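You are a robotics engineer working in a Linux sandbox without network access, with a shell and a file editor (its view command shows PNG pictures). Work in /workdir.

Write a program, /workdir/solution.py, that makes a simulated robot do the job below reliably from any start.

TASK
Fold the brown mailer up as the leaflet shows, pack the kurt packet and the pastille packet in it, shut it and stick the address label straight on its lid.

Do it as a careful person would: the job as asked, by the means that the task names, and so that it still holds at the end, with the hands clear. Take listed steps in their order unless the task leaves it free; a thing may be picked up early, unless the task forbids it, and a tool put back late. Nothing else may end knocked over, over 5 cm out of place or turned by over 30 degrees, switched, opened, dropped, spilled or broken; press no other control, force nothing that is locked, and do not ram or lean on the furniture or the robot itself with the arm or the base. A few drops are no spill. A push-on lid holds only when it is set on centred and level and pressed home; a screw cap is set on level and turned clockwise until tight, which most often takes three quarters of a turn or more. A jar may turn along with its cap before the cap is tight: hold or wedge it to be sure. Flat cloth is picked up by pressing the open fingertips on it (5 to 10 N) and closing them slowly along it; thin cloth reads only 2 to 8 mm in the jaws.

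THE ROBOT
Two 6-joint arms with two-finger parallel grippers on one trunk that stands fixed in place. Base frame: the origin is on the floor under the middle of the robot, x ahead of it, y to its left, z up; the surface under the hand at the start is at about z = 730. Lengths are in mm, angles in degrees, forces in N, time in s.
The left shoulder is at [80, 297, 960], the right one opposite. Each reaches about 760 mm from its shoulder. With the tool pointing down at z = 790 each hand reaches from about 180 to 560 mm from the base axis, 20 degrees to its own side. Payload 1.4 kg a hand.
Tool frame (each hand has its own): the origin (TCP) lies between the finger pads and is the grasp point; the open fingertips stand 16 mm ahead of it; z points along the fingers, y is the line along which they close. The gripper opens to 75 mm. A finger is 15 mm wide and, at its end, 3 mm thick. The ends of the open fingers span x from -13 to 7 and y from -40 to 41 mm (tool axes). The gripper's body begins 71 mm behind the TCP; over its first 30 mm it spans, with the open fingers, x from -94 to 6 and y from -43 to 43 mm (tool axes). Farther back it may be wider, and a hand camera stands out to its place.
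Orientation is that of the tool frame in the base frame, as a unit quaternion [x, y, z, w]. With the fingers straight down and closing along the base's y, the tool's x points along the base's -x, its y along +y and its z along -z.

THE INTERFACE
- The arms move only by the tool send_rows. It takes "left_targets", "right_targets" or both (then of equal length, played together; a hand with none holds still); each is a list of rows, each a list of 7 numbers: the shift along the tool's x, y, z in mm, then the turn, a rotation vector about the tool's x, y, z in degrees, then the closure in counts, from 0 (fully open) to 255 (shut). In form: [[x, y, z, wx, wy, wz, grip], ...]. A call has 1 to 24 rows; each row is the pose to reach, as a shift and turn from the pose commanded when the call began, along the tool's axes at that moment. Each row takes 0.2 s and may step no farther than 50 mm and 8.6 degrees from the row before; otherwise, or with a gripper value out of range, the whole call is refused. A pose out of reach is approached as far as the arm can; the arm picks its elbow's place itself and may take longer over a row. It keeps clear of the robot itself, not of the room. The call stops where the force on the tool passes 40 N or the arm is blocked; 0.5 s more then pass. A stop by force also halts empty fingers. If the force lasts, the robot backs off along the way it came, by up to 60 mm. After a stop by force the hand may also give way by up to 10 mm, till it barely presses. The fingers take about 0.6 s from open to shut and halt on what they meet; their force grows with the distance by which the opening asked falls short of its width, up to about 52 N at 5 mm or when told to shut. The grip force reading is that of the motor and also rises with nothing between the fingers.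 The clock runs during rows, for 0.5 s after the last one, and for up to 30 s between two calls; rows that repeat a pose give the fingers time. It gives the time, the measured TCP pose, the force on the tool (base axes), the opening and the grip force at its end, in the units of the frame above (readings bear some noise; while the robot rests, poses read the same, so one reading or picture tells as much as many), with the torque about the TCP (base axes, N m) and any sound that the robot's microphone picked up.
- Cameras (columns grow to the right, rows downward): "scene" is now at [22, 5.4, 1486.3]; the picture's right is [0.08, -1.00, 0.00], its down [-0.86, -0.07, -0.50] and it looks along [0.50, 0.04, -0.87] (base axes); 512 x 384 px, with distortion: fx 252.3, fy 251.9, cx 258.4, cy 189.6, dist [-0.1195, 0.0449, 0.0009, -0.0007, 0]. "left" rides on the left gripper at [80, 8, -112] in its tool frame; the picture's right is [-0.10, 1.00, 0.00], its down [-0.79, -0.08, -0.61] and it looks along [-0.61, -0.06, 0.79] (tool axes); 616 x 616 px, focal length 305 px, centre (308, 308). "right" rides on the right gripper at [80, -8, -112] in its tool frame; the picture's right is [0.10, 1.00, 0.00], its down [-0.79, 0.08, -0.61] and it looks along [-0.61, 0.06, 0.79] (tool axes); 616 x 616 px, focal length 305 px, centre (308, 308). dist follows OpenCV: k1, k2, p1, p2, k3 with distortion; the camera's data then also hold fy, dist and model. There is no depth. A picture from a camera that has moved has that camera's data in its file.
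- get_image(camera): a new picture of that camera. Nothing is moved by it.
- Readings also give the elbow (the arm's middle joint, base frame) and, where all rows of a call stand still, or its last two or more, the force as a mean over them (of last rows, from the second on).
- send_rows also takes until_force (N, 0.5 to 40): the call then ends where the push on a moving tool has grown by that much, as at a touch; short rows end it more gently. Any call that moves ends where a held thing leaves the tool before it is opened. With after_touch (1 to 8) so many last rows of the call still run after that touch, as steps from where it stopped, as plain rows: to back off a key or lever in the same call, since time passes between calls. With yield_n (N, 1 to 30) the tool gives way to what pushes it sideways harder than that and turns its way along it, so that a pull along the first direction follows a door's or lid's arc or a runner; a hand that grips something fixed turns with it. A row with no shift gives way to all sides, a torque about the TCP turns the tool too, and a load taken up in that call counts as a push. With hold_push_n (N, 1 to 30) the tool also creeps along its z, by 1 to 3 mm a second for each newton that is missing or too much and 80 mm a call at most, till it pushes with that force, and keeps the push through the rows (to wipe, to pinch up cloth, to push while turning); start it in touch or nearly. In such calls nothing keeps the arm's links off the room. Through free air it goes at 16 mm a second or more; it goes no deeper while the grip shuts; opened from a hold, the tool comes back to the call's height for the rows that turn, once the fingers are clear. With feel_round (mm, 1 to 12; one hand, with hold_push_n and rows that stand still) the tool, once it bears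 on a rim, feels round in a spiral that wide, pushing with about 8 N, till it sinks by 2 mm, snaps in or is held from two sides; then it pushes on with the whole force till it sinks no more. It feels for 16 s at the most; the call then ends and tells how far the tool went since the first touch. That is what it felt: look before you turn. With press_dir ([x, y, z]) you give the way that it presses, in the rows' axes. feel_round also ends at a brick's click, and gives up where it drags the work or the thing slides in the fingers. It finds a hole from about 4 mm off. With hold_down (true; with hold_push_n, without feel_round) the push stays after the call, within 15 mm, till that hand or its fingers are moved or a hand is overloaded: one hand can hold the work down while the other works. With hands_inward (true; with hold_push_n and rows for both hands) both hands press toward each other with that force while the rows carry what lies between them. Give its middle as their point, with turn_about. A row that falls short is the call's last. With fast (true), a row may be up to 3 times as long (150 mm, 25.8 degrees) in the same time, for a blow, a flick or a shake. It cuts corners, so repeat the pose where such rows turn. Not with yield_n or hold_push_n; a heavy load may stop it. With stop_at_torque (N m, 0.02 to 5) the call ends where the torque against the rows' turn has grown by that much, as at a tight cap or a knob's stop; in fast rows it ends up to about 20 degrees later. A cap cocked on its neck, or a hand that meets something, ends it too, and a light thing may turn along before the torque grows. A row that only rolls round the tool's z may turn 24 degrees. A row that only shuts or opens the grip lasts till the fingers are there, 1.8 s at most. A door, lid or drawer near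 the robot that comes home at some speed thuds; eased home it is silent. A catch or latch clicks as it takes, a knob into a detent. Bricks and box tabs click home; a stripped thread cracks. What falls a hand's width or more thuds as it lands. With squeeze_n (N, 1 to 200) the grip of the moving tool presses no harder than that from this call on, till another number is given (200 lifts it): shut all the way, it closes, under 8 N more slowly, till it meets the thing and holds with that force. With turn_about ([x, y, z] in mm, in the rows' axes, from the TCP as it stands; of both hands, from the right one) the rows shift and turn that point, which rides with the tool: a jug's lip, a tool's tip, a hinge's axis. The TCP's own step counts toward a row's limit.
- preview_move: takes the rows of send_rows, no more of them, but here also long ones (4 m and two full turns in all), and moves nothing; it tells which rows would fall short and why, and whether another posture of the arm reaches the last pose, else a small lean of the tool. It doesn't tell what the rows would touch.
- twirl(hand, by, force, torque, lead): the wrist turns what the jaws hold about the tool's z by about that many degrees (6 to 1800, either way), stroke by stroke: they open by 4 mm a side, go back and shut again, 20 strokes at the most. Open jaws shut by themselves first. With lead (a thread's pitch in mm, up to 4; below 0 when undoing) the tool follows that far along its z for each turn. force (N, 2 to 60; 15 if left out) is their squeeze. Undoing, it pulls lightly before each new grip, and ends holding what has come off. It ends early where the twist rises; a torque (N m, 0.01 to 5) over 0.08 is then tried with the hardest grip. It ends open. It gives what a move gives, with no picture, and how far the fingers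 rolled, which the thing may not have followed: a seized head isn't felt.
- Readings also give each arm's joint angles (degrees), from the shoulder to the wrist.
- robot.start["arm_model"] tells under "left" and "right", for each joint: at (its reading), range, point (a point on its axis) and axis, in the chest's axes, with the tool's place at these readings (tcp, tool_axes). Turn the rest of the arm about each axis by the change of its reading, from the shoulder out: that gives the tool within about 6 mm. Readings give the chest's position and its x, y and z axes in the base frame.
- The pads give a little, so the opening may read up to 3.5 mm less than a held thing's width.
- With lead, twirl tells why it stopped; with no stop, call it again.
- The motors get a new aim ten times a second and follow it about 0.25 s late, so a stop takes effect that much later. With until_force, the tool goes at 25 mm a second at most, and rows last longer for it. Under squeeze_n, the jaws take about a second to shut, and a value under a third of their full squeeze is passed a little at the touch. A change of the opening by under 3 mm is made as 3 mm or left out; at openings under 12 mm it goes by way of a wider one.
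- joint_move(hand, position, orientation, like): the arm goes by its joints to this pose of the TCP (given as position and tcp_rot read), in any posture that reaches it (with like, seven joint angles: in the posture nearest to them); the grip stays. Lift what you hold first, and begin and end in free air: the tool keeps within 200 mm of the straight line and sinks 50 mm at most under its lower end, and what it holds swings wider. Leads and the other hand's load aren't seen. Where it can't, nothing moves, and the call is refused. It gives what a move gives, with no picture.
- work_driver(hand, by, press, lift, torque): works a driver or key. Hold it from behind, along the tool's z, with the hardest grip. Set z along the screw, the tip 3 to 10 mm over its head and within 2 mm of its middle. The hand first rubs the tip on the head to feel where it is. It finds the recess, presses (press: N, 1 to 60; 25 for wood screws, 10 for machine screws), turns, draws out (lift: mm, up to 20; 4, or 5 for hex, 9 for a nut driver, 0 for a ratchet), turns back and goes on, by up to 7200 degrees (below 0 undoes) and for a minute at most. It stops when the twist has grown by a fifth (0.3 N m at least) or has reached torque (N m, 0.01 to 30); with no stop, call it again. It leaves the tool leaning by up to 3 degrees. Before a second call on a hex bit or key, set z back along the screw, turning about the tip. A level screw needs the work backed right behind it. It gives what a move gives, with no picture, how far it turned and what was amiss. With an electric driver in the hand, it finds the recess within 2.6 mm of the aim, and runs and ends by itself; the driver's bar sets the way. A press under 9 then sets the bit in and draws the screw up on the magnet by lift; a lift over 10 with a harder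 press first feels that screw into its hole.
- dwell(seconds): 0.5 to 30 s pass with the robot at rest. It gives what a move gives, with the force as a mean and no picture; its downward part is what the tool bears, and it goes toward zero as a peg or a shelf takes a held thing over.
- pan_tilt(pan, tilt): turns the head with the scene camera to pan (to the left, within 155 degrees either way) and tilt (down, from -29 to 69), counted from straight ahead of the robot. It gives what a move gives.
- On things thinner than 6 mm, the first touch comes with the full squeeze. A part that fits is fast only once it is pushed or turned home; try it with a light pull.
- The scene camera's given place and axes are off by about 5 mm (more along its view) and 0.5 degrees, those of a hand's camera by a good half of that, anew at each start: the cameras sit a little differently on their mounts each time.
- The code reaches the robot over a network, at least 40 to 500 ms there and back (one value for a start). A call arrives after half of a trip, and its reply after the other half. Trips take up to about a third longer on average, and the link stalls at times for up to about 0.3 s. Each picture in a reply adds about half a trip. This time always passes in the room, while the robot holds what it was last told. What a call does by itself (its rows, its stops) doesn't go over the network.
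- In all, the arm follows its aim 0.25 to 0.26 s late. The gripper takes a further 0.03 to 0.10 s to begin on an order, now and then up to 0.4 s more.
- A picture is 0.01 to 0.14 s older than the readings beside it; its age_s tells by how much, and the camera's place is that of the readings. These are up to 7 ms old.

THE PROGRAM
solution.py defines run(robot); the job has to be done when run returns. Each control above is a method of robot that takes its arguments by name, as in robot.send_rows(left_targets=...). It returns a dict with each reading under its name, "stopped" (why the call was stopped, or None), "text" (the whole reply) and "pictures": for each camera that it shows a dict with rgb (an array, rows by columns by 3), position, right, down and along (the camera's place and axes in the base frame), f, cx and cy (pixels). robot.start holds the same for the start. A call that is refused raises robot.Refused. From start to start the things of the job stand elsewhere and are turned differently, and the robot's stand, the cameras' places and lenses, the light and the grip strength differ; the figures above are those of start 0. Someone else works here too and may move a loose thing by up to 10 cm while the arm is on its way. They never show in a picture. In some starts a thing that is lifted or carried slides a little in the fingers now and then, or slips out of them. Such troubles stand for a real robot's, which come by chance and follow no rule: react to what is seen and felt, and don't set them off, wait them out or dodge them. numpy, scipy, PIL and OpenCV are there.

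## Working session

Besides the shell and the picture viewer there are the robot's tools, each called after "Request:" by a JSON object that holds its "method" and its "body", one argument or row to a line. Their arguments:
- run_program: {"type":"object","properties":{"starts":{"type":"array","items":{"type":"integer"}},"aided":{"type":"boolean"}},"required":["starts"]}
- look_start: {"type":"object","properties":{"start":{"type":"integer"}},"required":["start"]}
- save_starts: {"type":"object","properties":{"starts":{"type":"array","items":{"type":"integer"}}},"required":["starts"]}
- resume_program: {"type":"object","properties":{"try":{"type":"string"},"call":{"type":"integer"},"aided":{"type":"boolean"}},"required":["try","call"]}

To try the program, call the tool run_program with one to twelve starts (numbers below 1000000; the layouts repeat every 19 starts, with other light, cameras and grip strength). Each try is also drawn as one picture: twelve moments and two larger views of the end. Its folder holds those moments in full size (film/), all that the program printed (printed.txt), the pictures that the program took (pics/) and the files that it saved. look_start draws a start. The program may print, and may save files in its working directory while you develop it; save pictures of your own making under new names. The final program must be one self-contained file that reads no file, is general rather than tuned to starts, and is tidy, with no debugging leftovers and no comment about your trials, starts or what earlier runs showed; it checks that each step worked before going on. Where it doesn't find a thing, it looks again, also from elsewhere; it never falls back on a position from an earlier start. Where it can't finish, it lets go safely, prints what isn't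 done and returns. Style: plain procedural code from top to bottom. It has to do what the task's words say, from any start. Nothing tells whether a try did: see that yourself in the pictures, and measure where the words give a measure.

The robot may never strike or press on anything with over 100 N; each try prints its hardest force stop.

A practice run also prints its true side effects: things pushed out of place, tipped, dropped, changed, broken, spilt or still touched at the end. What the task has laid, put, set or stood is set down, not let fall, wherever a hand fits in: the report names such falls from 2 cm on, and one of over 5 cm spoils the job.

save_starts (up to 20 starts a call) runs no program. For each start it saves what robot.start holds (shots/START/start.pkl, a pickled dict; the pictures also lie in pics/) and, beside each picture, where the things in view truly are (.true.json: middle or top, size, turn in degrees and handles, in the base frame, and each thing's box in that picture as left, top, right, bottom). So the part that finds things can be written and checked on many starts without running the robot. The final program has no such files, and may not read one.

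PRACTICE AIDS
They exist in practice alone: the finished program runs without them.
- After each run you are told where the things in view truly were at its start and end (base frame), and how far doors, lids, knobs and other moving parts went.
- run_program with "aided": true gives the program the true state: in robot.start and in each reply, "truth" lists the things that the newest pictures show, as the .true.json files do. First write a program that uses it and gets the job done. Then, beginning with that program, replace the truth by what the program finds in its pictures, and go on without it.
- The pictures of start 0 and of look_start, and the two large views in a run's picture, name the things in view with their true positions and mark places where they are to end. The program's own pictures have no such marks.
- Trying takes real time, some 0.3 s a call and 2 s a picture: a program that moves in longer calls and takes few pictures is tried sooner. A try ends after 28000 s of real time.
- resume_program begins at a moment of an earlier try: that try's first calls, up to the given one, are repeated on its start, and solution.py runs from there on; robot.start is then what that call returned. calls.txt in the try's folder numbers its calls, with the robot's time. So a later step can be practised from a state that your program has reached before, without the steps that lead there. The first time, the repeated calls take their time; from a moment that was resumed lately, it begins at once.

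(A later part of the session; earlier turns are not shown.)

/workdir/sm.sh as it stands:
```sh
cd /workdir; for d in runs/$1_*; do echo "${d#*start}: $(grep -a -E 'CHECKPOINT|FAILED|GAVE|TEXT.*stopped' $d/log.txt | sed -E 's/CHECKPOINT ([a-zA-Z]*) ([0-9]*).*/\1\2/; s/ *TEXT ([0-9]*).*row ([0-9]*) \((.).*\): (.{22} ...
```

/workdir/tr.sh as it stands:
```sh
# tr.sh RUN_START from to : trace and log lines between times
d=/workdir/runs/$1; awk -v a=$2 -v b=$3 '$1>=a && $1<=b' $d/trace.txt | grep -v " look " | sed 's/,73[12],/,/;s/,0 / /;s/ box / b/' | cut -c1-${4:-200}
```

View /workdir/runs/076_start316/film.png

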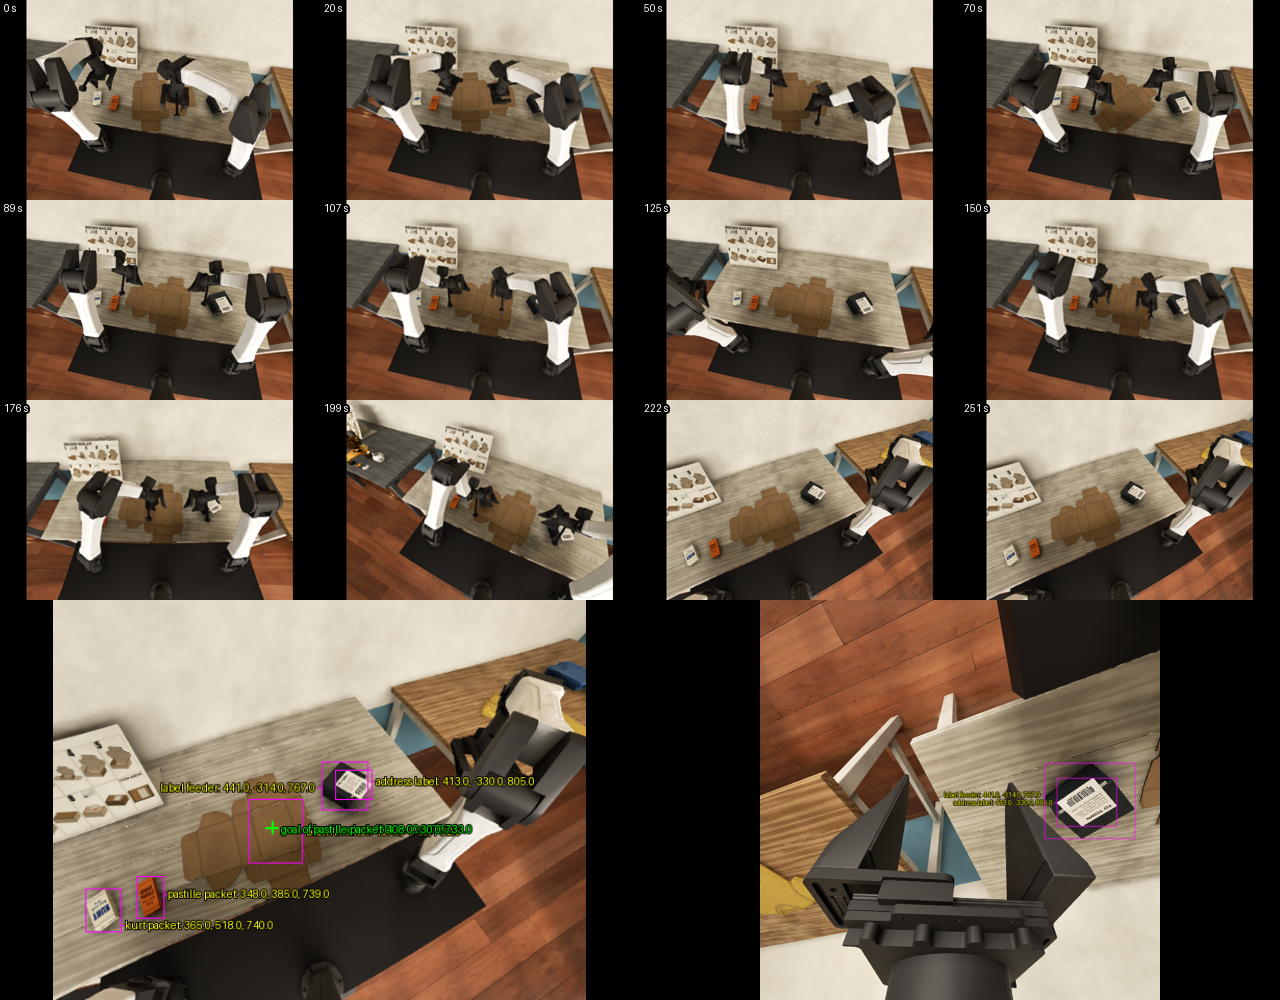

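```bash
cd /workdir && sh tr.sh 076_start316 88 152 150 | head -30; for s in 283 295 308 310 311 312 313 315 279 285 284; do echo $s $(grep -c calibrated runs/076_start$s/log.txt) $(grep "CHECKPOINT ready" runs/076_start$s/log.txt); done | tr '\n' ';'; sed -n '/^def get_ready/,$p' src/f_drag.py
```

```text
93.5 overview L -269,490,253 o0,2,-2 f-2,-6,-4 w0 R -198,-531,252 o0,-2,-3 f-3,7,-4 w0 b404,4,-4 
98.1 calibration_round L 1,299,32 o-2,-1,-3 f1,1,3 w75 R 1,28,36 o-3,-2,1 f0,0,3 w75 b404,4,-4 
100.7 calibration_round L 5,271,46 o2,2,1 f-5,-4,1 w75 R 22,-126,51 o-3,4,1 f4,2,-3 w75 b404,4,-4 
103.9 calibration_round L 1,148,48 o0,1,-2 f0,2,4 w75 R 10,-102,73 o-13,21,8 f8,9,-8 w75 b405,-13,-4 
106.9 calibration_round L 26,196,49 o5,-1,4 f-1,-2,-4 w75 R 29,-29,47 o-3,4,2 f-7,-7,2 w75 b405,-13,-4 
109.8 calibration_round L 32,93,47 o1,-4,2 f-7,4,2 w75 R 41,-93,69 o-1,0,-1 f6,4,-4 w75 b405,-13,-4 
112.8 calibration_round L -6,36,44 o2,0,-1 f1,-1,3 w75 R -18,-134,50 o0,-1 f-7,1,2 w75 b405,-13,-4,0 
115.6 calibration_round L 41,127,69 o0,1,-1 f1,1,4 w75 R 60,-113,59 o-3,0,-1 f1,-2,3 w75 b405,-13,-4 
118.6 calibration_round L -68,208,51 o1,1,1 f-7,0,1 w75 R -69,-42,51 o-2,1,1 f-6,-6 w75 b405,-13,-4,0 
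122.7 overview L -272,505,255 o-1,0 f-3,-7,-5 w75 R -204,-512,255 o-4,1,0 f-3,5,-4 w75 b405,-13,-4,0 
124.5 overview L -273,505,255 o-2,0 f-2,-5,-5 w75 R -204,-511,255 o-5,1,0 f-4,5,-4 w75 b405,-13,-4,0 
129.1 calibration_round L 1,298,32 o-3,-2,-3 f0,0,4 w75 R 1,31,33 o-4,1,-2 f1,-1,3 w75 b405,-13,-4 
131.7 calibration_round L 5,273,45 o0,3 f-6,-6,2 w75 R 19,-114,63 o-6,16,8 f4,6,-2 w74 b405,-13,-4,0 
134.9 calibration_round L 0,134,49 o-3,-1,-1 f1,3,3 w75 R 21,-127,83 o-3,8,8 f4,3,-2 w74 b406,-18,-4 
138.0 calibration_round L 28,186,48 o5,1,3 f-1,-1,-4 w75 R 34,-42,48 o1,4,3 f-4,-5,1 w75 b406,-18,-4 
140.8 calibration_round L 33,81,46 o0,-4,1 f-9,4 w75 R 42,-104,68 o-2,1,-2 f5,4,-5 w75 b406,-18,-4,0 
143.8 calibration_round L -7,25,42 o0,0,-3 f1,0,1 w75 R -12,-145,53 o5,0,3 f-5,1,2 w75 b406,-18,-4 
146.7 calibration_round L 42,115,69 o-1,0,-1 f1,0,3 w75 R 63,-125,78 o-1,0,-2 f2,-2,3 w75 b406,-18,-4 
149.7 calibration_round L -66,194,49 o1,0,-1 f-7,-1,2 w75 R -68,-53,53 o-1,2,3 f-7,-5 w75 b406,-18,-4,0 
283 4 CHECKPOINT ready 145.3;295 4 CHECKPOINT ready 131.3;308 4 CHECKPOINT ready 126.2;310 4 CHECKPOINT ready 136.3;311 4 CHECKPOINT ready 130.3;312 4 CHECKPOINT ready 203.4;313 4 CHECKPOINT ready 120.5;315 4 CHECKPOINT ready 141.0;279 4 CHECKPOINT ready 120.7;285 4 CHECKPOINT ready 123.4;284 4 CHECKPOINT ready 226.3;def get_ready():
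    calibrate_on_blank(far_poses)
    S.things = {name: find_thing(S.overview, name) for name in LOOKS}
    for name in LOOKS:
        if S.things[name] is None:
            seek(name, 'left' if name in PACKETS else 'right')
    survey(S.overview)
    swept = plan_places();say('places', S.first_place, S.place_for)
    park_packets(swept)
    drag_blank(S.first_place)
    calibrate_on_blank(working_poses);set_gauge()
    drag_blank(S.first_place)
```

```bash
cd /workdir && grep -v "beyond reach" runs/076_start315/log.txt | sed -n '/CHECKPOINT shift/,$p' | cut -c1-190 | head -16; sh tr.sh 076_start315 380 450 180 | head -30
```

```text
CHECKPOINT shift 316.5
    {feR86, oR37, beR85}
  LOOK 11 t343 share 0.95 x 439(436) y -31(-34) yaw -89(-89) left front ear 87(86) left back ear 87(86) front 53(53) back 33(33)
  LOOK 12 t365 share 0.94 x 437(435) y -32(-35) yaw -90(-90) left outer 40(39) front 68(68) back 38(37)
CHECKPOINT sideL 365.2
    {feR86, F68, oR37, beR85, feL86, oL39, B37}
  ends 6.0 2.128862188665039
     ends l t381.8 o38.1 t0.7 i0.0 F92.1 B37.9 tab x202.6 z84.4 tip [-69 -58  41] tilt -23 w3.1 g12 boxtilt 0 z 0.0 -763 -12.0
    held t385.3 l aim[-98 -61  97] off[2 3 0] w30 box [ 6 -4  1] -0 B91 oL38
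     roll l t397.0 o90.4 t10.3 i7.0 F88.0 B91.3 tab x77.2 z131.7 tip [-135   25    1] tilt -3 w0.0 g38 boxtilt 0 z -763 0.0 0.0
  FAILED the left hand missed its grip
  LOOK 13 t401 share 0.05 x 445(440) y -48(-160) yaw -102(-83) left outer 94(46) left top 85(1) left inner 93(1) front 87(66) back 71(44)
  LOOK 14 t409 share 0.11 x 447(440) y -56(-160) yaw -96(-83) left outer 97(97) left top 85(85) left inner 93(93) front 88(88) back 71(71)
  search [ 446.5 -170.9   98.4] 0.41904761904761906
  search [ 445.4 -157.5  -83.4] 0.7062314540059347
  search [ 444.6 -157.8  -83. ] 0.9896907216494846
381.8 hold_ends R 90,13,38 o3,0,2 f2,-2,18 w2 b435,-39,-90 beL88
382.9 hold_ends R 90,12,38 o2,0,1 f3,-2,17 w2 L -67,-62,41 o1,4 f0,-4,3 w2 b435,-39,-90,0 
385.3 hold_ends L -100,-58,97 o2,3 f1,-1,-4 w29 b435,-38,-90,0 B91
388.7 roll_over L -248,7,53 o1,-9,-5 f1,1,2 w29 b435,-38,-90 
397.0 roll_over L -133,21,1 o-9,-40,-22 f-1,-10,14 w0 R 79,14,38 o21,0 f4,-1,9 w2 b428,-70,-85,0 beL92 beR103 feL92 feR86 iL7 oL90 tL10
400.0 recover L -236,34,137 o6,3,7 f0,-3,-3 w20 R -17,-27,138 o-2,6,8 f0,-2,-4 w20 b440,-160,-83 B44 F66 beL86 beR86 feL86 feR82 iL1 oL46 oR36 tL1 wL-1
406.6 recover L -270,-3,165 o1,0,1 f6,3 w27 R 1,-75,162 o-2,4,5 f-5,3,0 w28 b440,-160,-83,0 
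409.4 overview L -698,-189,252 o-2,0,-3 f6,-4,-4 w27 R 315,-317,253 o0,-1,-2 f-5,-3,-4 w28 b440,-160,-83 
415.5 take_front L -66,-79,86 o-3,-4 f0,-1,3 w69 R 94,52,109 o-3,-2,-5 f0,-6,1 w35 b440,-160,-83,0 
417.9 take_front L -66,-59,49 o5,6,8 f-5,-5,1 w2 b441,-169,736,-84,2 F92 beR85 feL88 feR88 oL45 oR39 tR1
423.0 hold_ends R 94,55,63 o-2,2 f0,6,5 w2 L -65,-61,44 o1,3,3 f-3,-3,4 w3 b442,-162,-82,0 B45 beR91
427.4 hold_ends R 91,12,38 o2,1,2 f2,0,14 w2 b441,-163,-82 beL88 beR93
428.6 hold_ends R 91,13,38 o2,1,2 f3,0,14 w2 L -65,-60,44 o2,3,3 f-8,-7,3 w2 b441,-163,-82 beR92
430.9 hold_ends L -99,-55,99 o4,1,2 f10,7 w29 b441,-163,-82,0 B92
434.4 roll_over L -251,17,52 o-4,-6,-6 f1,2,3 w29 b441,-163,-82 lid3
442.8 roll_over L -127,93,20 o-3,4,-3 f8,5,-1 w0 R 74,18,39 o22,-5,1 f6,-1,9 w2 b427,-208,-72 B91 beL90 beR111 feR86 lid23 oL88 oR41 tL4
445.9 recover L -184,166,129 o0,-1,-1 f9,-3,-2 w20 R -28,-9,136 o3,4,6 f-3,1,-6 w19 b453,-290,759,-44,26 B41 F68 beL86 feL86 oL48 oR39 tL1 wL-49
```

```bash
cd /workdir && for s in 283 295 308 310 311 312 313 315 279 285 284; do echo "$s $(grep -E "^  ends" runs/076_start$s/log.txt | head -1 | awk '{printf "e%s %.1f",$2,$3}') $(grep -E "hold_ends R|roll_over L" runs/076_start$s/trace.txt | head -5 | grep -oE " (B|F|lid|wL)-?[0-9]+" | tr -d '\n') | $(grep "hold_ends R" runs/076_start$s/trace.txt | sed -n '1p;2p' | awk '{printf "%s ",$4}') $(grep -E "^ +(roll|pressed[0-9]+|let go) l" runs/076_start$s/log.txt | sed -E 's/^ +//; s/ l t[0-9.]+ o[0-9.]+ t([0-9.]+) i[0-9.]+ F([0-9.]+) B([0-9.]+).*tip \[ *([-0-9]+) +([-0-9]+) +([-0-9]+)\].*/ \1 F\2 B\3 (\4,\5,\6)/' | sed -E 's/\.[0-9]//g; s/let go ([0-9]+).*/go \1/; s/pressed//'| head -4| tr '\n' ';')"; done | cut -c1-230; ls runs/076_start315/film; grep -E " lid" runs/076_start315/log.txt |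 grep LOOK | cut -c1-150
```

```text
283 e9.0 5.0  F92 B86 | 94,51,63 92,12,41  roll 72 F88 B88 (-101,6,8);19 91 F88 B88 (-97,-52,67);go 92;
295 e8.0 2.7  B41 F92 | 97,62,64 92,11,39  roll 70 F88 B88 (-98,8,8);19 91 F88 B88 (-94,-51,67);go 92;
308 e9.0 3.7  B42 F92 B91 | 96,59,67 94,12,40  roll 76 F88 B88 (-94,16,9);19 92 F88 B88 (-93,-44,69);go 93;
310 e7.0 4.4  B40 F92 F85 lid0 | 96,65,64 90,14,41  roll 63 F88 B88 (-96,13,9);19 67 F88 B88 (-95,-47,72);23 74 F88 B83 (-92,-49,69);23 86 F88 B84 (-92,-49,68);
311 e8.0 -1.5  B40 F92 | 95,57,60 91,13,35  roll 76 F88 B88 (-94,-2,8);19 92 F88 B88 (-91,-59,69);go 92;
312 e8.0 0.9  B41 F92 B88 lid5 B87 | 96,54,62 90,13,37  roll 71 F88 B87 (-99,6,8);19 90 F88 B87 (-99,-57,72);go 94;
313 e8.0 1.7  B39 F91 F92 | 98,64,62 94,14,38  roll 69 F88 B88 (-97,6,11);19 90 F88 B88 (-95,-55,70);go 90;
315 e6.0 2.1  B39 F92 | 96,61,63 90,13,38  roll 10 F88 B91 (-135,25,1);roll 3 F88 B91 (-128,97,20);
279 e6.0 3.7  B39 F92 B92 F88 | 95,64,67 92,12,40  roll 74 F88 B88 (-98,10,8);19 92 F88 B89 (-93,-49,68);go 93;
285 e7.0 1.4  B40 F92 B90 | 95,62,64 88,11,38  roll 70 F88 B88 (-97,9,10);19 91 F88 B88 (-95,-51,70);go 92;
284 e6.0 -0.7  B39 F92 | 95,60,64 92,13,35  roll 75 F88 B88 (-98,3,7);19 91 F88 B88 (-95,-52,69);go 92;
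00_0s.png
01_61s.png
02_105s.png
03_158s.png
04_228s.png
05_317s.png
06_434s.png
07_513s.png
08_554s.png
09_628s.png
10_701s.png
11_746s.png
  LOOK 3 t173 share 0.98 x 414(412) y -13(-16) yaw -6(-6) back 11(11) lid 9(8)
  LOOK 4 t199 share 0.98 x 416(413) y -12(-15) yaw -5(-6) front 67(68) back 9(10) lid 7(6)
  LOOK 5 t216 share 0.95 x 416(415) y -8(-12) yaw -6(-6) back 34(33) lid 8(9) front 67(68) tuck 1(-0)
  LOOK 6 t231 share 0.97 x 415(415) y -9(-12) yaw -6(-6) back 47(46) lid 1(2) front 68(68) tuck -1(-1)
```

```bash
cd /workdir && for s in 310 284; do echo == $s; grep -v "beyond reach" runs/076_start$s/log.txt | sed -n '/CHECKPOINT pack/,/CHECKPOINT shut/p' | grep -E "LOOK|lifted|done|FAILED|TEXT|most|search" | sed -E 's/ dq.*//; s/ +/ /g; s/rot\[[^]]*\]//; s/ 731.0 0//' | cut -c1-170; done; sh tr.sh 076_start310 530 630 170 | head -36; sed -n '/^def recover/,/^def eased/p' src/f_drag.py
```

```text
== 310
 most 46 64
 LOOK 21 t542 share 0.97 x 496(501) y 37(38) yaw -93(-93) left wing 87(88) right wing 78(88) lid 51(48) tuck 7(8)
 LOOK 22 t554 share 0.95 x 442(446) y 55(57) yaw -83(-84) lid 50(47)
 done t564.3 B91.2 lid61.7 tuck11.5 wL88.3 wR88.3 box [468. 60. -81.] r[ 0 -102 147] off[-1 2 5]  f[ 6 -10 -2] w0.0/0.0 g37
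 LOOK 23 t568 share 0.87 x 453(457) y 58(60) yaw -78(-78) lid 63(61) tuck 10(11)
 LOOK 24 t578 share 0.94 x 450(455) y 58(59) yaw -84(-84) lid 62(60)
 lifted t586.1 B89.0 lid34.7 tuck10.2 wL86.0 wR85.2 box [454. 58. -84.] l[-126 -37 152] off[-1 10 7]  f[ 2 0 -5] w0.0/0.0 g37
 LOOK 25 t589 share 0.88 x 450(454) y 56(58) yaw -83(-84) lid 37(35) tuck 49(10)
 done t602.8 B90.9 lid62.2 tuck-14.8 wL88.3 wR88.3 box [453. 59. -84.] r[ -2 -9 103] off[-7 11 14]  f[-5 7 5] w60.5/62.0 g4
 LOOK 26 t606 share 0.84 x 447(452) y 57(60) yaw -85(-85) lid 46(45) tuck 31(-2)
 TEXT 618.2 ['stopped in row 20 (right hand): the arm was blocked; the commanded pose is now the measured one']
 FAILED an arm met something
 LOOK 27 t623 share 0.08 x 441(382) y 81(140) yaw -73(-160) lid 37(12) tuck 32(-35)
 LOOK 28 t630 share 0.11 x 471(364) y 33(-12) yaw -73(-177) lid 44(44) tuck 28(28)
== 284
 most 50 66
 LOOK 24 t707 share 0.90 x 478(480) y 35(34) yaw -93(-92) left wing 84(88) right wing 76(88) lid 49(45) tuck 5(9)
 LOOK 25 t721 share 0.94 x 446(447) y 53(53) yaw -86(-86) lid 46(44)
 done t733.5 B91.2 lid61.8 tuck12.6 wL88.3 wR88.3 box [468. 57. -84.] r[ 0 -93 152] off[-3 4 6]  f[ 6 -10 -1] w0.0/0.0 g44
 LOOK 26 t737 share 0.88 x 459(460) y 56(57) yaw -82(-82) lid 64(62) tuck 12(13)
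 LOOK 27 t751 share 0.95 x 444(446) y 55(54) yaw -89(-89) lid 64(61)
 lifted t760.6 B91.1 lid35.6 tuck11.2 wL86.1 wR86.1 box [445. 55. -90.] l[-125 -40 149] off[-1 7 5]  f[ 2 -1 -4] w0.0/0.0 g45
 LOOK 28 t764 share 0.98 x 443(445) y 54(55) yaw -90(-90) lid 38(36) tuck 40(11)
 done t777.1 B90.6 lid36.8 tuck57.7 wL86.2 wR86.4 box [448. 54. -88.] r[ -4 -71 159] off[-5 3 5]  f[ 7 -10 0] w0.0/0.0 g44
 LOOK 29 t781 share 0.91 x 447(447) y 54(54) yaw -88(-88) lid 39(37) tuck 52(55)
 done t797.5 B91.2 lid77.6 tuck99.6 wL88.7 wR88.7 box [444. 52. -87.] r[ -2 -13 86] off[-2 1 -4]  f[-6 10 1] w62.0/62.0 g1
 LOOK 30 t801 share 0.93 x 444(444) y 53(52) yaw -87(-87) lid 79(78) tuck 96(100)
 LOOK 31 t816 share 0.97 x 443(443) y 53(53) yaw -87(-87) lid 87(91) tuck 96(89)
530.9 take_tuck R 62,-44,183 o-1,-1 f3,-7,3 w1 b487,38,-92,1 tuck-2 wL87
533.3 bend_tuck L -151,-61,157 o0,3,9 f3,5,-3 w23 R 63,-42,184 o-1,1,1 f4,-6,4 w2 b487,39,-93 iR86 lid41 tuck0
541.4 bend_tuck R 126,-91,185 o-1,3 f-2,5,-6 w45 b501,38,-93,0 lid48 tuck8 wL88 wR88
546.8 slide_between L -143,-35,45 o0,-4,-3 f1,2,3 w0 R 146,-40,44 o2,-5,-4 f2,1,3 w0 b501,38,-93 
551.0 slide_between L -141,-15,51 o3,5,2 f1,-2,-4 w0 R 140,-40,47 o-1,2,-2 f-3,7,-4 w0 b446,57,-84 lid47
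553.1 slide_between L -199,-14,149 o2,1,-1 f1,-9,-1 w0 R 197,-45,152 o-1,1,2 f-1,-12,-2 w0 b446,57,-84 
557.2 backed R 0,-102,209 o-4,-2,1 f7,-10,-3 w0 L -132,86,98 o1,3,1 f-1,-13,1 w0 b446,57,-84 
559.6 backed L -2,69,51 o0,0,6 f0,2,4 w0 R 2,-71,187 o-2,1,2 f5,-10,-2 w0 b446,57,-84 
564.3 backed R -1,-100,147 o-1,2,5 f6,-10,-2 w0 L 0,68,49 o-1,21,4 f-2,-1,3 w0 b468,60,-81 lid62 tuck12
566.5 backed R -5,-120,179 o2,0,2 f-4,8,1 w0 L -123,85,92 o-1,0,-5 f0,-1,-5 w0 b457,60,-78 lid61 tuck11
571.3 slide_between L -150,-34,41 o-2,-10,-7 f-1,3,3 w0 R 139,-47,51 o2,0,2 f1,0,3 w0 b461,58,-74 lid60 tuck12
575.3 slide_between L -143,-24,50 o0,5,2 f1,-1,-4 w0 R 142,-49,48 o0,3,-1 f-3,7,-4 w0 b455,59,-84 
577.3 slide_between L -198,-24,152 o1,1,2 f2,-10,-2 w0 R 199,-54,152 o0,2,2 f-1,-10,-1 w0 b455,59,-84 
581.5 lift_lid L -105,-76,139 o0,-1 f-1,8,-2 w0 R 104,-77,138 o1,-1,-1 f1,3,4 w0 b455,59,-84,0 
586.1 lift_lid L -127,-34,152 o-1,10,7 f2,0,-5 w0 R 124,-39,148 o0,6,3 f-1,-1,-5 w0 b454,58,-84 lid35 tuck10 wL86 wR85
588.1 lift_lid L -203,-31,150 o-2,0 f-1,-8,-2 w0 R 197,-33,152 o-2,1,2 f0,-11,-2 w0 b454,58,-84,0 
593.4 backed R 16,-43,228 o-1,0,-4 f-7,8,2 w50 L -133,84,98 o-1,1,2 f0,-10 w0 b454,58,-84,0 
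595.8 backed L 0,70,49 o2,1,4 f-1,0,3 w0 R 6,-25,181 o2,0 f0,-2,2 w57 b454,58,-84,0 
602.8 backed R -2,-7,103 o-7,11,14 f-5,7,5 w60 L 1,72,42 o1,1,-2 f-1,-2,2 w0 b453,59,-84 lid62 tL91 tuck-15 wL88 wR88
605.1 backed R 3,3,160 o-3,2,8 f2,-3,-3 w62 L -131,84,93 o0,2,-4 f1,-1,-4 w0 b452,60,-85 lid45 tuck-2
610.5 backed R -46,31,226 o-31,-14,24 f-9,-6,6 w2 L -220,-62,101 o-3,1,4 f10,0 w0 b326,87,742,-167,6 lid22 tuck-40 wL77 wR51
612.9 backed L -182,64,50 o1,0,6 f-2,0,4 w0 R -57,29,224 o-18,-20,46 f11,4,8 w2 b328,88,746,-167,9 iL87 lid24 tL93 tuck-44 wL67 wR50
618.2 backed STOP R -26,35,219 o0,0 f1,1,1 w2 L -109,95,39 o0,0,0 f0,-1,0 w0 b390,134,-166,0 iL85 iR84 tL95 tR95 tuck-51 wL64 wR47
620.6 recover L -127,57,128 o-4,2,-2 f0,1,-4 w20 R -18,65,218 o1,-4,-2 f-11,-6,2 w20 b382,140,-160 B90 lid12 tuck-36 wL52
627.3 recover L -142,-4,160 o-1,0,-4 f12,-2,-3 w27 R -13,89,219 o-3,-3,-1 f-11,-5,1 w28 b382,140,-160 iL86 lid4 tL94 tuck-30
def recover():
    """Lets go of the mailer and takes both hands up into free air, one after the other if they hinder each other."""
    def away(h):
        now = stay(h)
        back = now.p - 50 * now.R[:, 2] * (now.p[2] < TABLE + 200)
        above = back + max(0, TABLE + 130 - back[2]) * UP + 25 * own_side(h)
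        return [way(now.p, now.R, opening=max(20, S.arm[h].opening, width(h) + 8), hold=2)] + [
            way(drawn_in(h, p, now.R, S.arm[h].point), now.R, step=22) for p in (back, above)]

    if not go({h: away(h) for h in SIDE}, squeeze_n=200):
        for h in ('left', 'right', 'left'):
            go({h: away(h)})
    anchor()


def eased(length, step):
```

```bash
cd /workdir; wc -l src/*.py exp.py; cat exp_plain.py; cat src/d_calib.py
```

```text
   432 src/a_arm.py
    85 src/b_model.py
   172 src/c_see.py
   180 src/d_calib.py
   182 src/dev.py
   108 src/e_things.py
   316 src/f_drag.py
   490 src/g_fold.py
   240 src/h_pack.py
   101 src/i_label.py
   150 src/j_run.py
    33 exp.py
  2489 total

NAMES='ready front back carry sideR shift sideL lockL lockR pack wings shut label clear'.split()
STEPS=[(n,f) for n,(_,f) in zip(NAMES,STAGES)]
TRACE={'backed':0}

STOP={}
def work():
    for k,(name,f) in enumerate(STEPS):
        if k<getattr(S,'stage',0): continue
        S.trace=TRACE.get(name,0);S.only=None
        do(f);S.stage=k+1;checkpoint(name);say('   ',str(angles()).replace("'",'').replace(': ',''))
        if STOP.get(start_no())==name: return
def run(robot):
    begin(robot);restore(robot)
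    try: work()
    except (GiveUp,robot.Refused) as e: say('GAVE UP',e,S.last['time_s'],S.last.get('stopped'))

# ---------------------------------------------------------------- finding the blank, calibrating on it

ARM_SPREAD = np.repeat([3.0, 3.0, 2.0, 10.0, 0.3, 2.7], 3)
SCENE_SPREAD = np.repeat([0.5, 5.0], 3)
FINGER_ENDS = np.array([(5.8, 39.4, 16), (5.8, -39.4, 16)])


def flat_blank(x, y, yaw):
    return {**{name: 0.0 for name in PANELS}, 'x': x, 'y': y, 'yaw': yaw}


def from_above(view, image, z, xs, ys):
    """The image as a map of the level z, rows along x and columns along y; NaN where it can't be seen."""
    X, Y = np.meshgrid(xs, ys, indexing='ij')
    uv = pixels(view, camera_pose(view), np.stack([X, Y, 0 * X + z], -1))
    return sample(np.where(view.hidden, np.nan, image), uv)


def find_mailer(view, like):
    """Slides and turns the shape of a mailer folded like this over the brown parts of the table; None if it fits nowhere."""
    cell, half, eye = 5.0, 85, camera_pose(view)[:3, 3]
    xs, ys = np.arange(-200, 1100, cell), np.arange(-850, 850, cell)
    red = from_above(view, view.red, TABLE + CARD, xs, ys)
    bare = np.nanpercentile(red[(xs > 270) & (xs < 680)][:, abs(ys) < 450], 30)
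    brown = np.nan_to_num(np.where(np.isnan(red), np.nan, np.where(red > bare + 0.28, 1, -1))).astype(np.float32)
    best = (0.55, None)
    for yaw in np.arange(-180, 180, 4.0):
        shape = np.zeros((2 * half + 1,) * 2, np.uint8)
        for T, slab in zip(frames({**like, 'yaw': yaw}).values(), SLABS):
            rays = apply(T, slab[1]) - eye
            shadow = eye + rays * (TABLE + CARD - eye[2]) / rays[:, 2:] - (like['x'], like['y'], 0)
            cv2.fillPoly(shape, [np.rint(shadow[:, 1::-1] / cell + half).astype(np.int32)], 1)
        rim = cv2.dilate(shape, np.ones((9, 9), np.uint8)) - shape
        score = cv2.matchTemplate(brown, (shape / shape.sum() - rim / rim.sum()).astype(np.float32) / 2, cv2.TM_CCORR)
        i, j = np.unravel_index(score.argmax(), score.shape)
        if score[i, j] > best[0]:
            best = (score[i, j], {**like, 'x': xs[i + half], 'y': ys[j + half], 'yaw': yaw})
    return best[1] and fit_mailer([view], [best[1]], {'x': 6, 'y': 6, 'yaw': 3})[0]


def turned_to_fit(view, box):
    """The pose of a hand's camera, which may be several degrees off, turned so that it sees the flat blank where it is."""
    camera, pivot = camera_pose(view), pivot_of(view)
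    sort_pixels(view, camera, box)
    kind = np.pad(cv2.GaussianBlur(view.kind, (0, 0), 3), 1)
    panel, P, out = EDGE_PANEL[::3], EDGE_POINT[::3], np.cross(EDGE_WAY[::3], UP) * 5
    turns = np.array(np.meshgrid(*[np.arange(-7.5, 8, 1.25)] * 3)).reshape(3, -1).T
    Rs = Rot.from_rotvec(turns, degrees=True).as_matrix()
    sides = []
    for s in (1, -1):
        uv = pixels(view, camera, (placed(box, panel, P + s * out) - pivot) @ Rs + pivot)
        u, v = np.moveaxis(np.rint(uv).clip(-1, len(view.kind)).astype(int) + 1, -1, 0)
        sides.append(kind[v, u])
    score = np.minimum(np.maximum(*sides), -np.minimum(*sides)).clip(0).sum(1)
    return nudge(np.r_[turns[score.argmax()], 0, 0, 0], pivot) @ camera


def sighting(view, box, camera, reaches):
    """The camera's pose in the flat blank's axes as one picture tells it, and how firmly; None if too little of it fits."""
    pivot = pivot_of(view)
    sort_pixels(view, camera, box)
    for reach in reaches:
        edges = find_edges(view, camera, box, reach)
        fit = least_squares(lambda x: np.r_[misses(edges, nudge(x, pivot) @ camera, box), x * 0.05], np.zeros(6),
                            loss='cauchy', f_scale=reach / 6, max_nfev=12)
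        camera = nudge(fit.x, pivot) @ camera
    miss = misses(edges, camera, box)
    good = abs(miss) < 1.5
    if good.sum() < max(40, 0.6 * len(edges.expected)):
        return None
    J = np.column_stack([(misses(edges, camera @ nudge(d), box) - miss) / 0.01 for d in 0.01 * np.eye(6)])[good]
    noise = np.repeat([0.01, 0.1] if view.name == 'scene' else [0.08, 0.3], 3)
    weight = np.linalg.cholesky(np.linalg.inv(2.25 * np.linalg.inv(J.T @ J + 1e-6 * np.eye(6)) + np.diag(noise ** 2))).T
    return SimpleNamespace(view=view, camera=inverse(frames(box)['base']) @ camera, weight=weight)


def finger_ends(views):
    """Where the ends of the open fingers show in a hand's pictures: the tops of two dark wedges."""
    found = []
    for u, v in np.rint(pixels(views[0], S.mount[views[0].name], FINGER_ENDS)).astype(int):
        patch = np.exp(np.max([view.light[v - 24:v + 24, u - 24:u + 24] for view in views], 0))
        patch = cv2.resize(patch, None, fx=4, fy=4, interpolation=cv2.INTER_CUBIC)
        dark = patch < (np.percentile(patch[-40:], 10) + np.percentile(patch[:60], 30)) / 2
        _, labels, stats, _ = cv2.connectedComponentsWithStats(dark.astype(np.uint8))
        rows, columns = np.nonzero(labels == 1 + stats[1:, 4].argmax())
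        found.append((u - 24.5 + (columns[rows <= rows.min() + 4].mean() + 0.5) / 4, v - 24.5 + rows.min() / 4))
    return np.array(found)


def calibrate():
    """Finds the errors of both arms and of the three cameras, and the blank's places, from all sightings."""
    spread = np.r_[ARM_SPREAD, ARM_SPREAD, SCENE_SPREAD]
    lenses = {s.view.name: s.view for s in S.rounds[0].sightings}

    def errors(x):
        return {'left': x[:18], 'right': x[18:36], 'scene': x[36:42]}

    def residuals(x):
        err, parts = errors(x), []
        for taken, place in zip(S.rounds, x[42:].reshape(-1, 3)):
            base = pose([*place[:2], TABLE], rz(place[2]))
            for s in taken.sightings:
                D = inverse(camera_pose(s.view, err[s.view.name])) @ base @ s.camera
                parts.append(s.weight @ np.r_[turn_of(D[:3, :3]), D[:3, 3]])
        parts += [2 * (pixels(lenses[h], S.mount[h] @ nudge(err[h][12:]), FINGER_ENDS) - S.ends[h]).ravel() for h in SIDE]
        return np.concatenate(parts + [x[:42] / spread])

    x = np.r_[S.err['left'], S.err['right'], S.err['scene'], np.ravel([r.place for r in S.rounds])]
    x = robust_fit(residuals, x, (200, 30, 8, 3, 2), plain=8 + 42)
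    S.err = errors(x)
    for taken, place in zip(S.rounds, x[42:].reshape(-1, 3)):
        taken.place = place
    S.box = flat_blank(*x[-3:]);say('  calibrated',[len(r.sightings) for r in S.rounds],np.percentile(abs(residuals(x)),[50,90,99]))


def rest(h):
    """The route to a place at the side from which the arm hides nothing of the table."""
    return route(h, (170, 510 * SIDE[h], 985), rz(25 * SIDE[h]) @ DOWN, over=TABLE + 190)


def overview():
    fly({h: rest(h) for h in SIDE})
    return take_view('scene')


def far_poses(h):
    s = SIDE[h]
    x, y = np.clip(at(0, 40, 0)[:2], (380, -110), (450, 110))
    return [(vec(x + dx, y + s * dy, z), lean(s * heading, angle, s * roll)) for dx, dy, z, heading, angle, roll in (
        (-30, 180, 900, 170, 5, 0), (-50, 140, 850, 140, 30, 0), (10, 150, 860, 120, 40, 55), (20, 130, 850, 90, 12, 0),
        (50, 190, 860, 90, 30, -5), (-40, 170, 850, 70, 8, 0), (0, 150, 880, 110, 25, -10))]


def working_poses(h):
    """Poses close over the blank that are like those of the folding."""
    poses = {'left': ((0, 300, 35, 12, 15), (0, 270, 45, 45, 10), (0, 130, 50, 60, 25), (20, 180, 45, 40, 28), (30, 80, 45, 0, 22),
                      (-10, 20, 45, 30, 12), (40, 110, 70, 0, 55), (-70, 190, 50, 10, 0)),
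             'right': ((0, 30, 35, 25, 12), (20, -130, 45, 45, 10), (20, -140, 50, 56, 22), (30, -50, 45, 0, 22), (40, -110, 70, 0, 55),
                       (-20, -150, 50, 35, 10), (60, -130, 60, 40, 28), (-70, -60, 50, 10, 0))}
    poses = [(at(x, y, z), slanted(own_side(h), outward, backward)) for x, y, z, outward, backward in poses[h]]
    return [(p + next((z for z in range(0, 50, 5) if gap_to_things(balls(h, joints_for(h, p + z * UP, R), 75)) > 15), 50) * UP, R) for p, R in poses]


def calibration_round(poses):
    """Takes pictures of the flat blank from these poses and calibrates anew; False if it moved meanwhile or doesn't fit."""
    views = [overview()]
    S.box = find_mailer(views[0], flat_blank(400, 0, 0))
    if not S.box:
        return False
    for k, pair in enumerate(zip(*map(poses, SIDE))):
        fly({h: route(h, p, R, opening=75, over=TABLE + (0 if k else 150)) + [way(p, R, hold=1)] for h, (p, R) in zip(SIDE, pair)})
        views += [take_view(h) for h in SIDE]
    views.append(overview())
    again = find_mailer(views[-1], S.box)
    if not again or abs(wrap(place_of(again) - place_of(S.box))).max() > 2:
        return False
    if not S.rounds:
        S.ends = {h: finger_ends([v for v in views if v.name == h]) for h in SIDE}
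    S.rounds.append(SimpleNamespace(place=place_of(S.box)))
    for reaches in ((14, 8, 4), (6, 4, 3)):
        rough = len(S.rounds) == 1 and reaches[0] == 14
        found = [sighting(v, S.box, turned_to_fit(v, S.box) if rough and v.name in SIDE else camera_pose(v), reaches[v.name == 'scene':])
                 for v in views]
        S.rounds[-1].sightings = [s for s in found if s]
        if any(sum(s.view.name == name for s in found if s) < least for name, least in (('left', 3), ('right', 3), ('scene', 1))):
            S.rounds.pop()
            return False
        calibrate()
    S.overview = views[-1]
    return True


def calibrate_on_blank(poses):
    for pan in (None, None, 0, 25, -25):
        if pan is not None:
            heard(S.robot.pan_tilt(pan=pan, tilt=58))
        if calibration_round(poses):
            return
    raise GiveUp('the flat mailer was not found')
```

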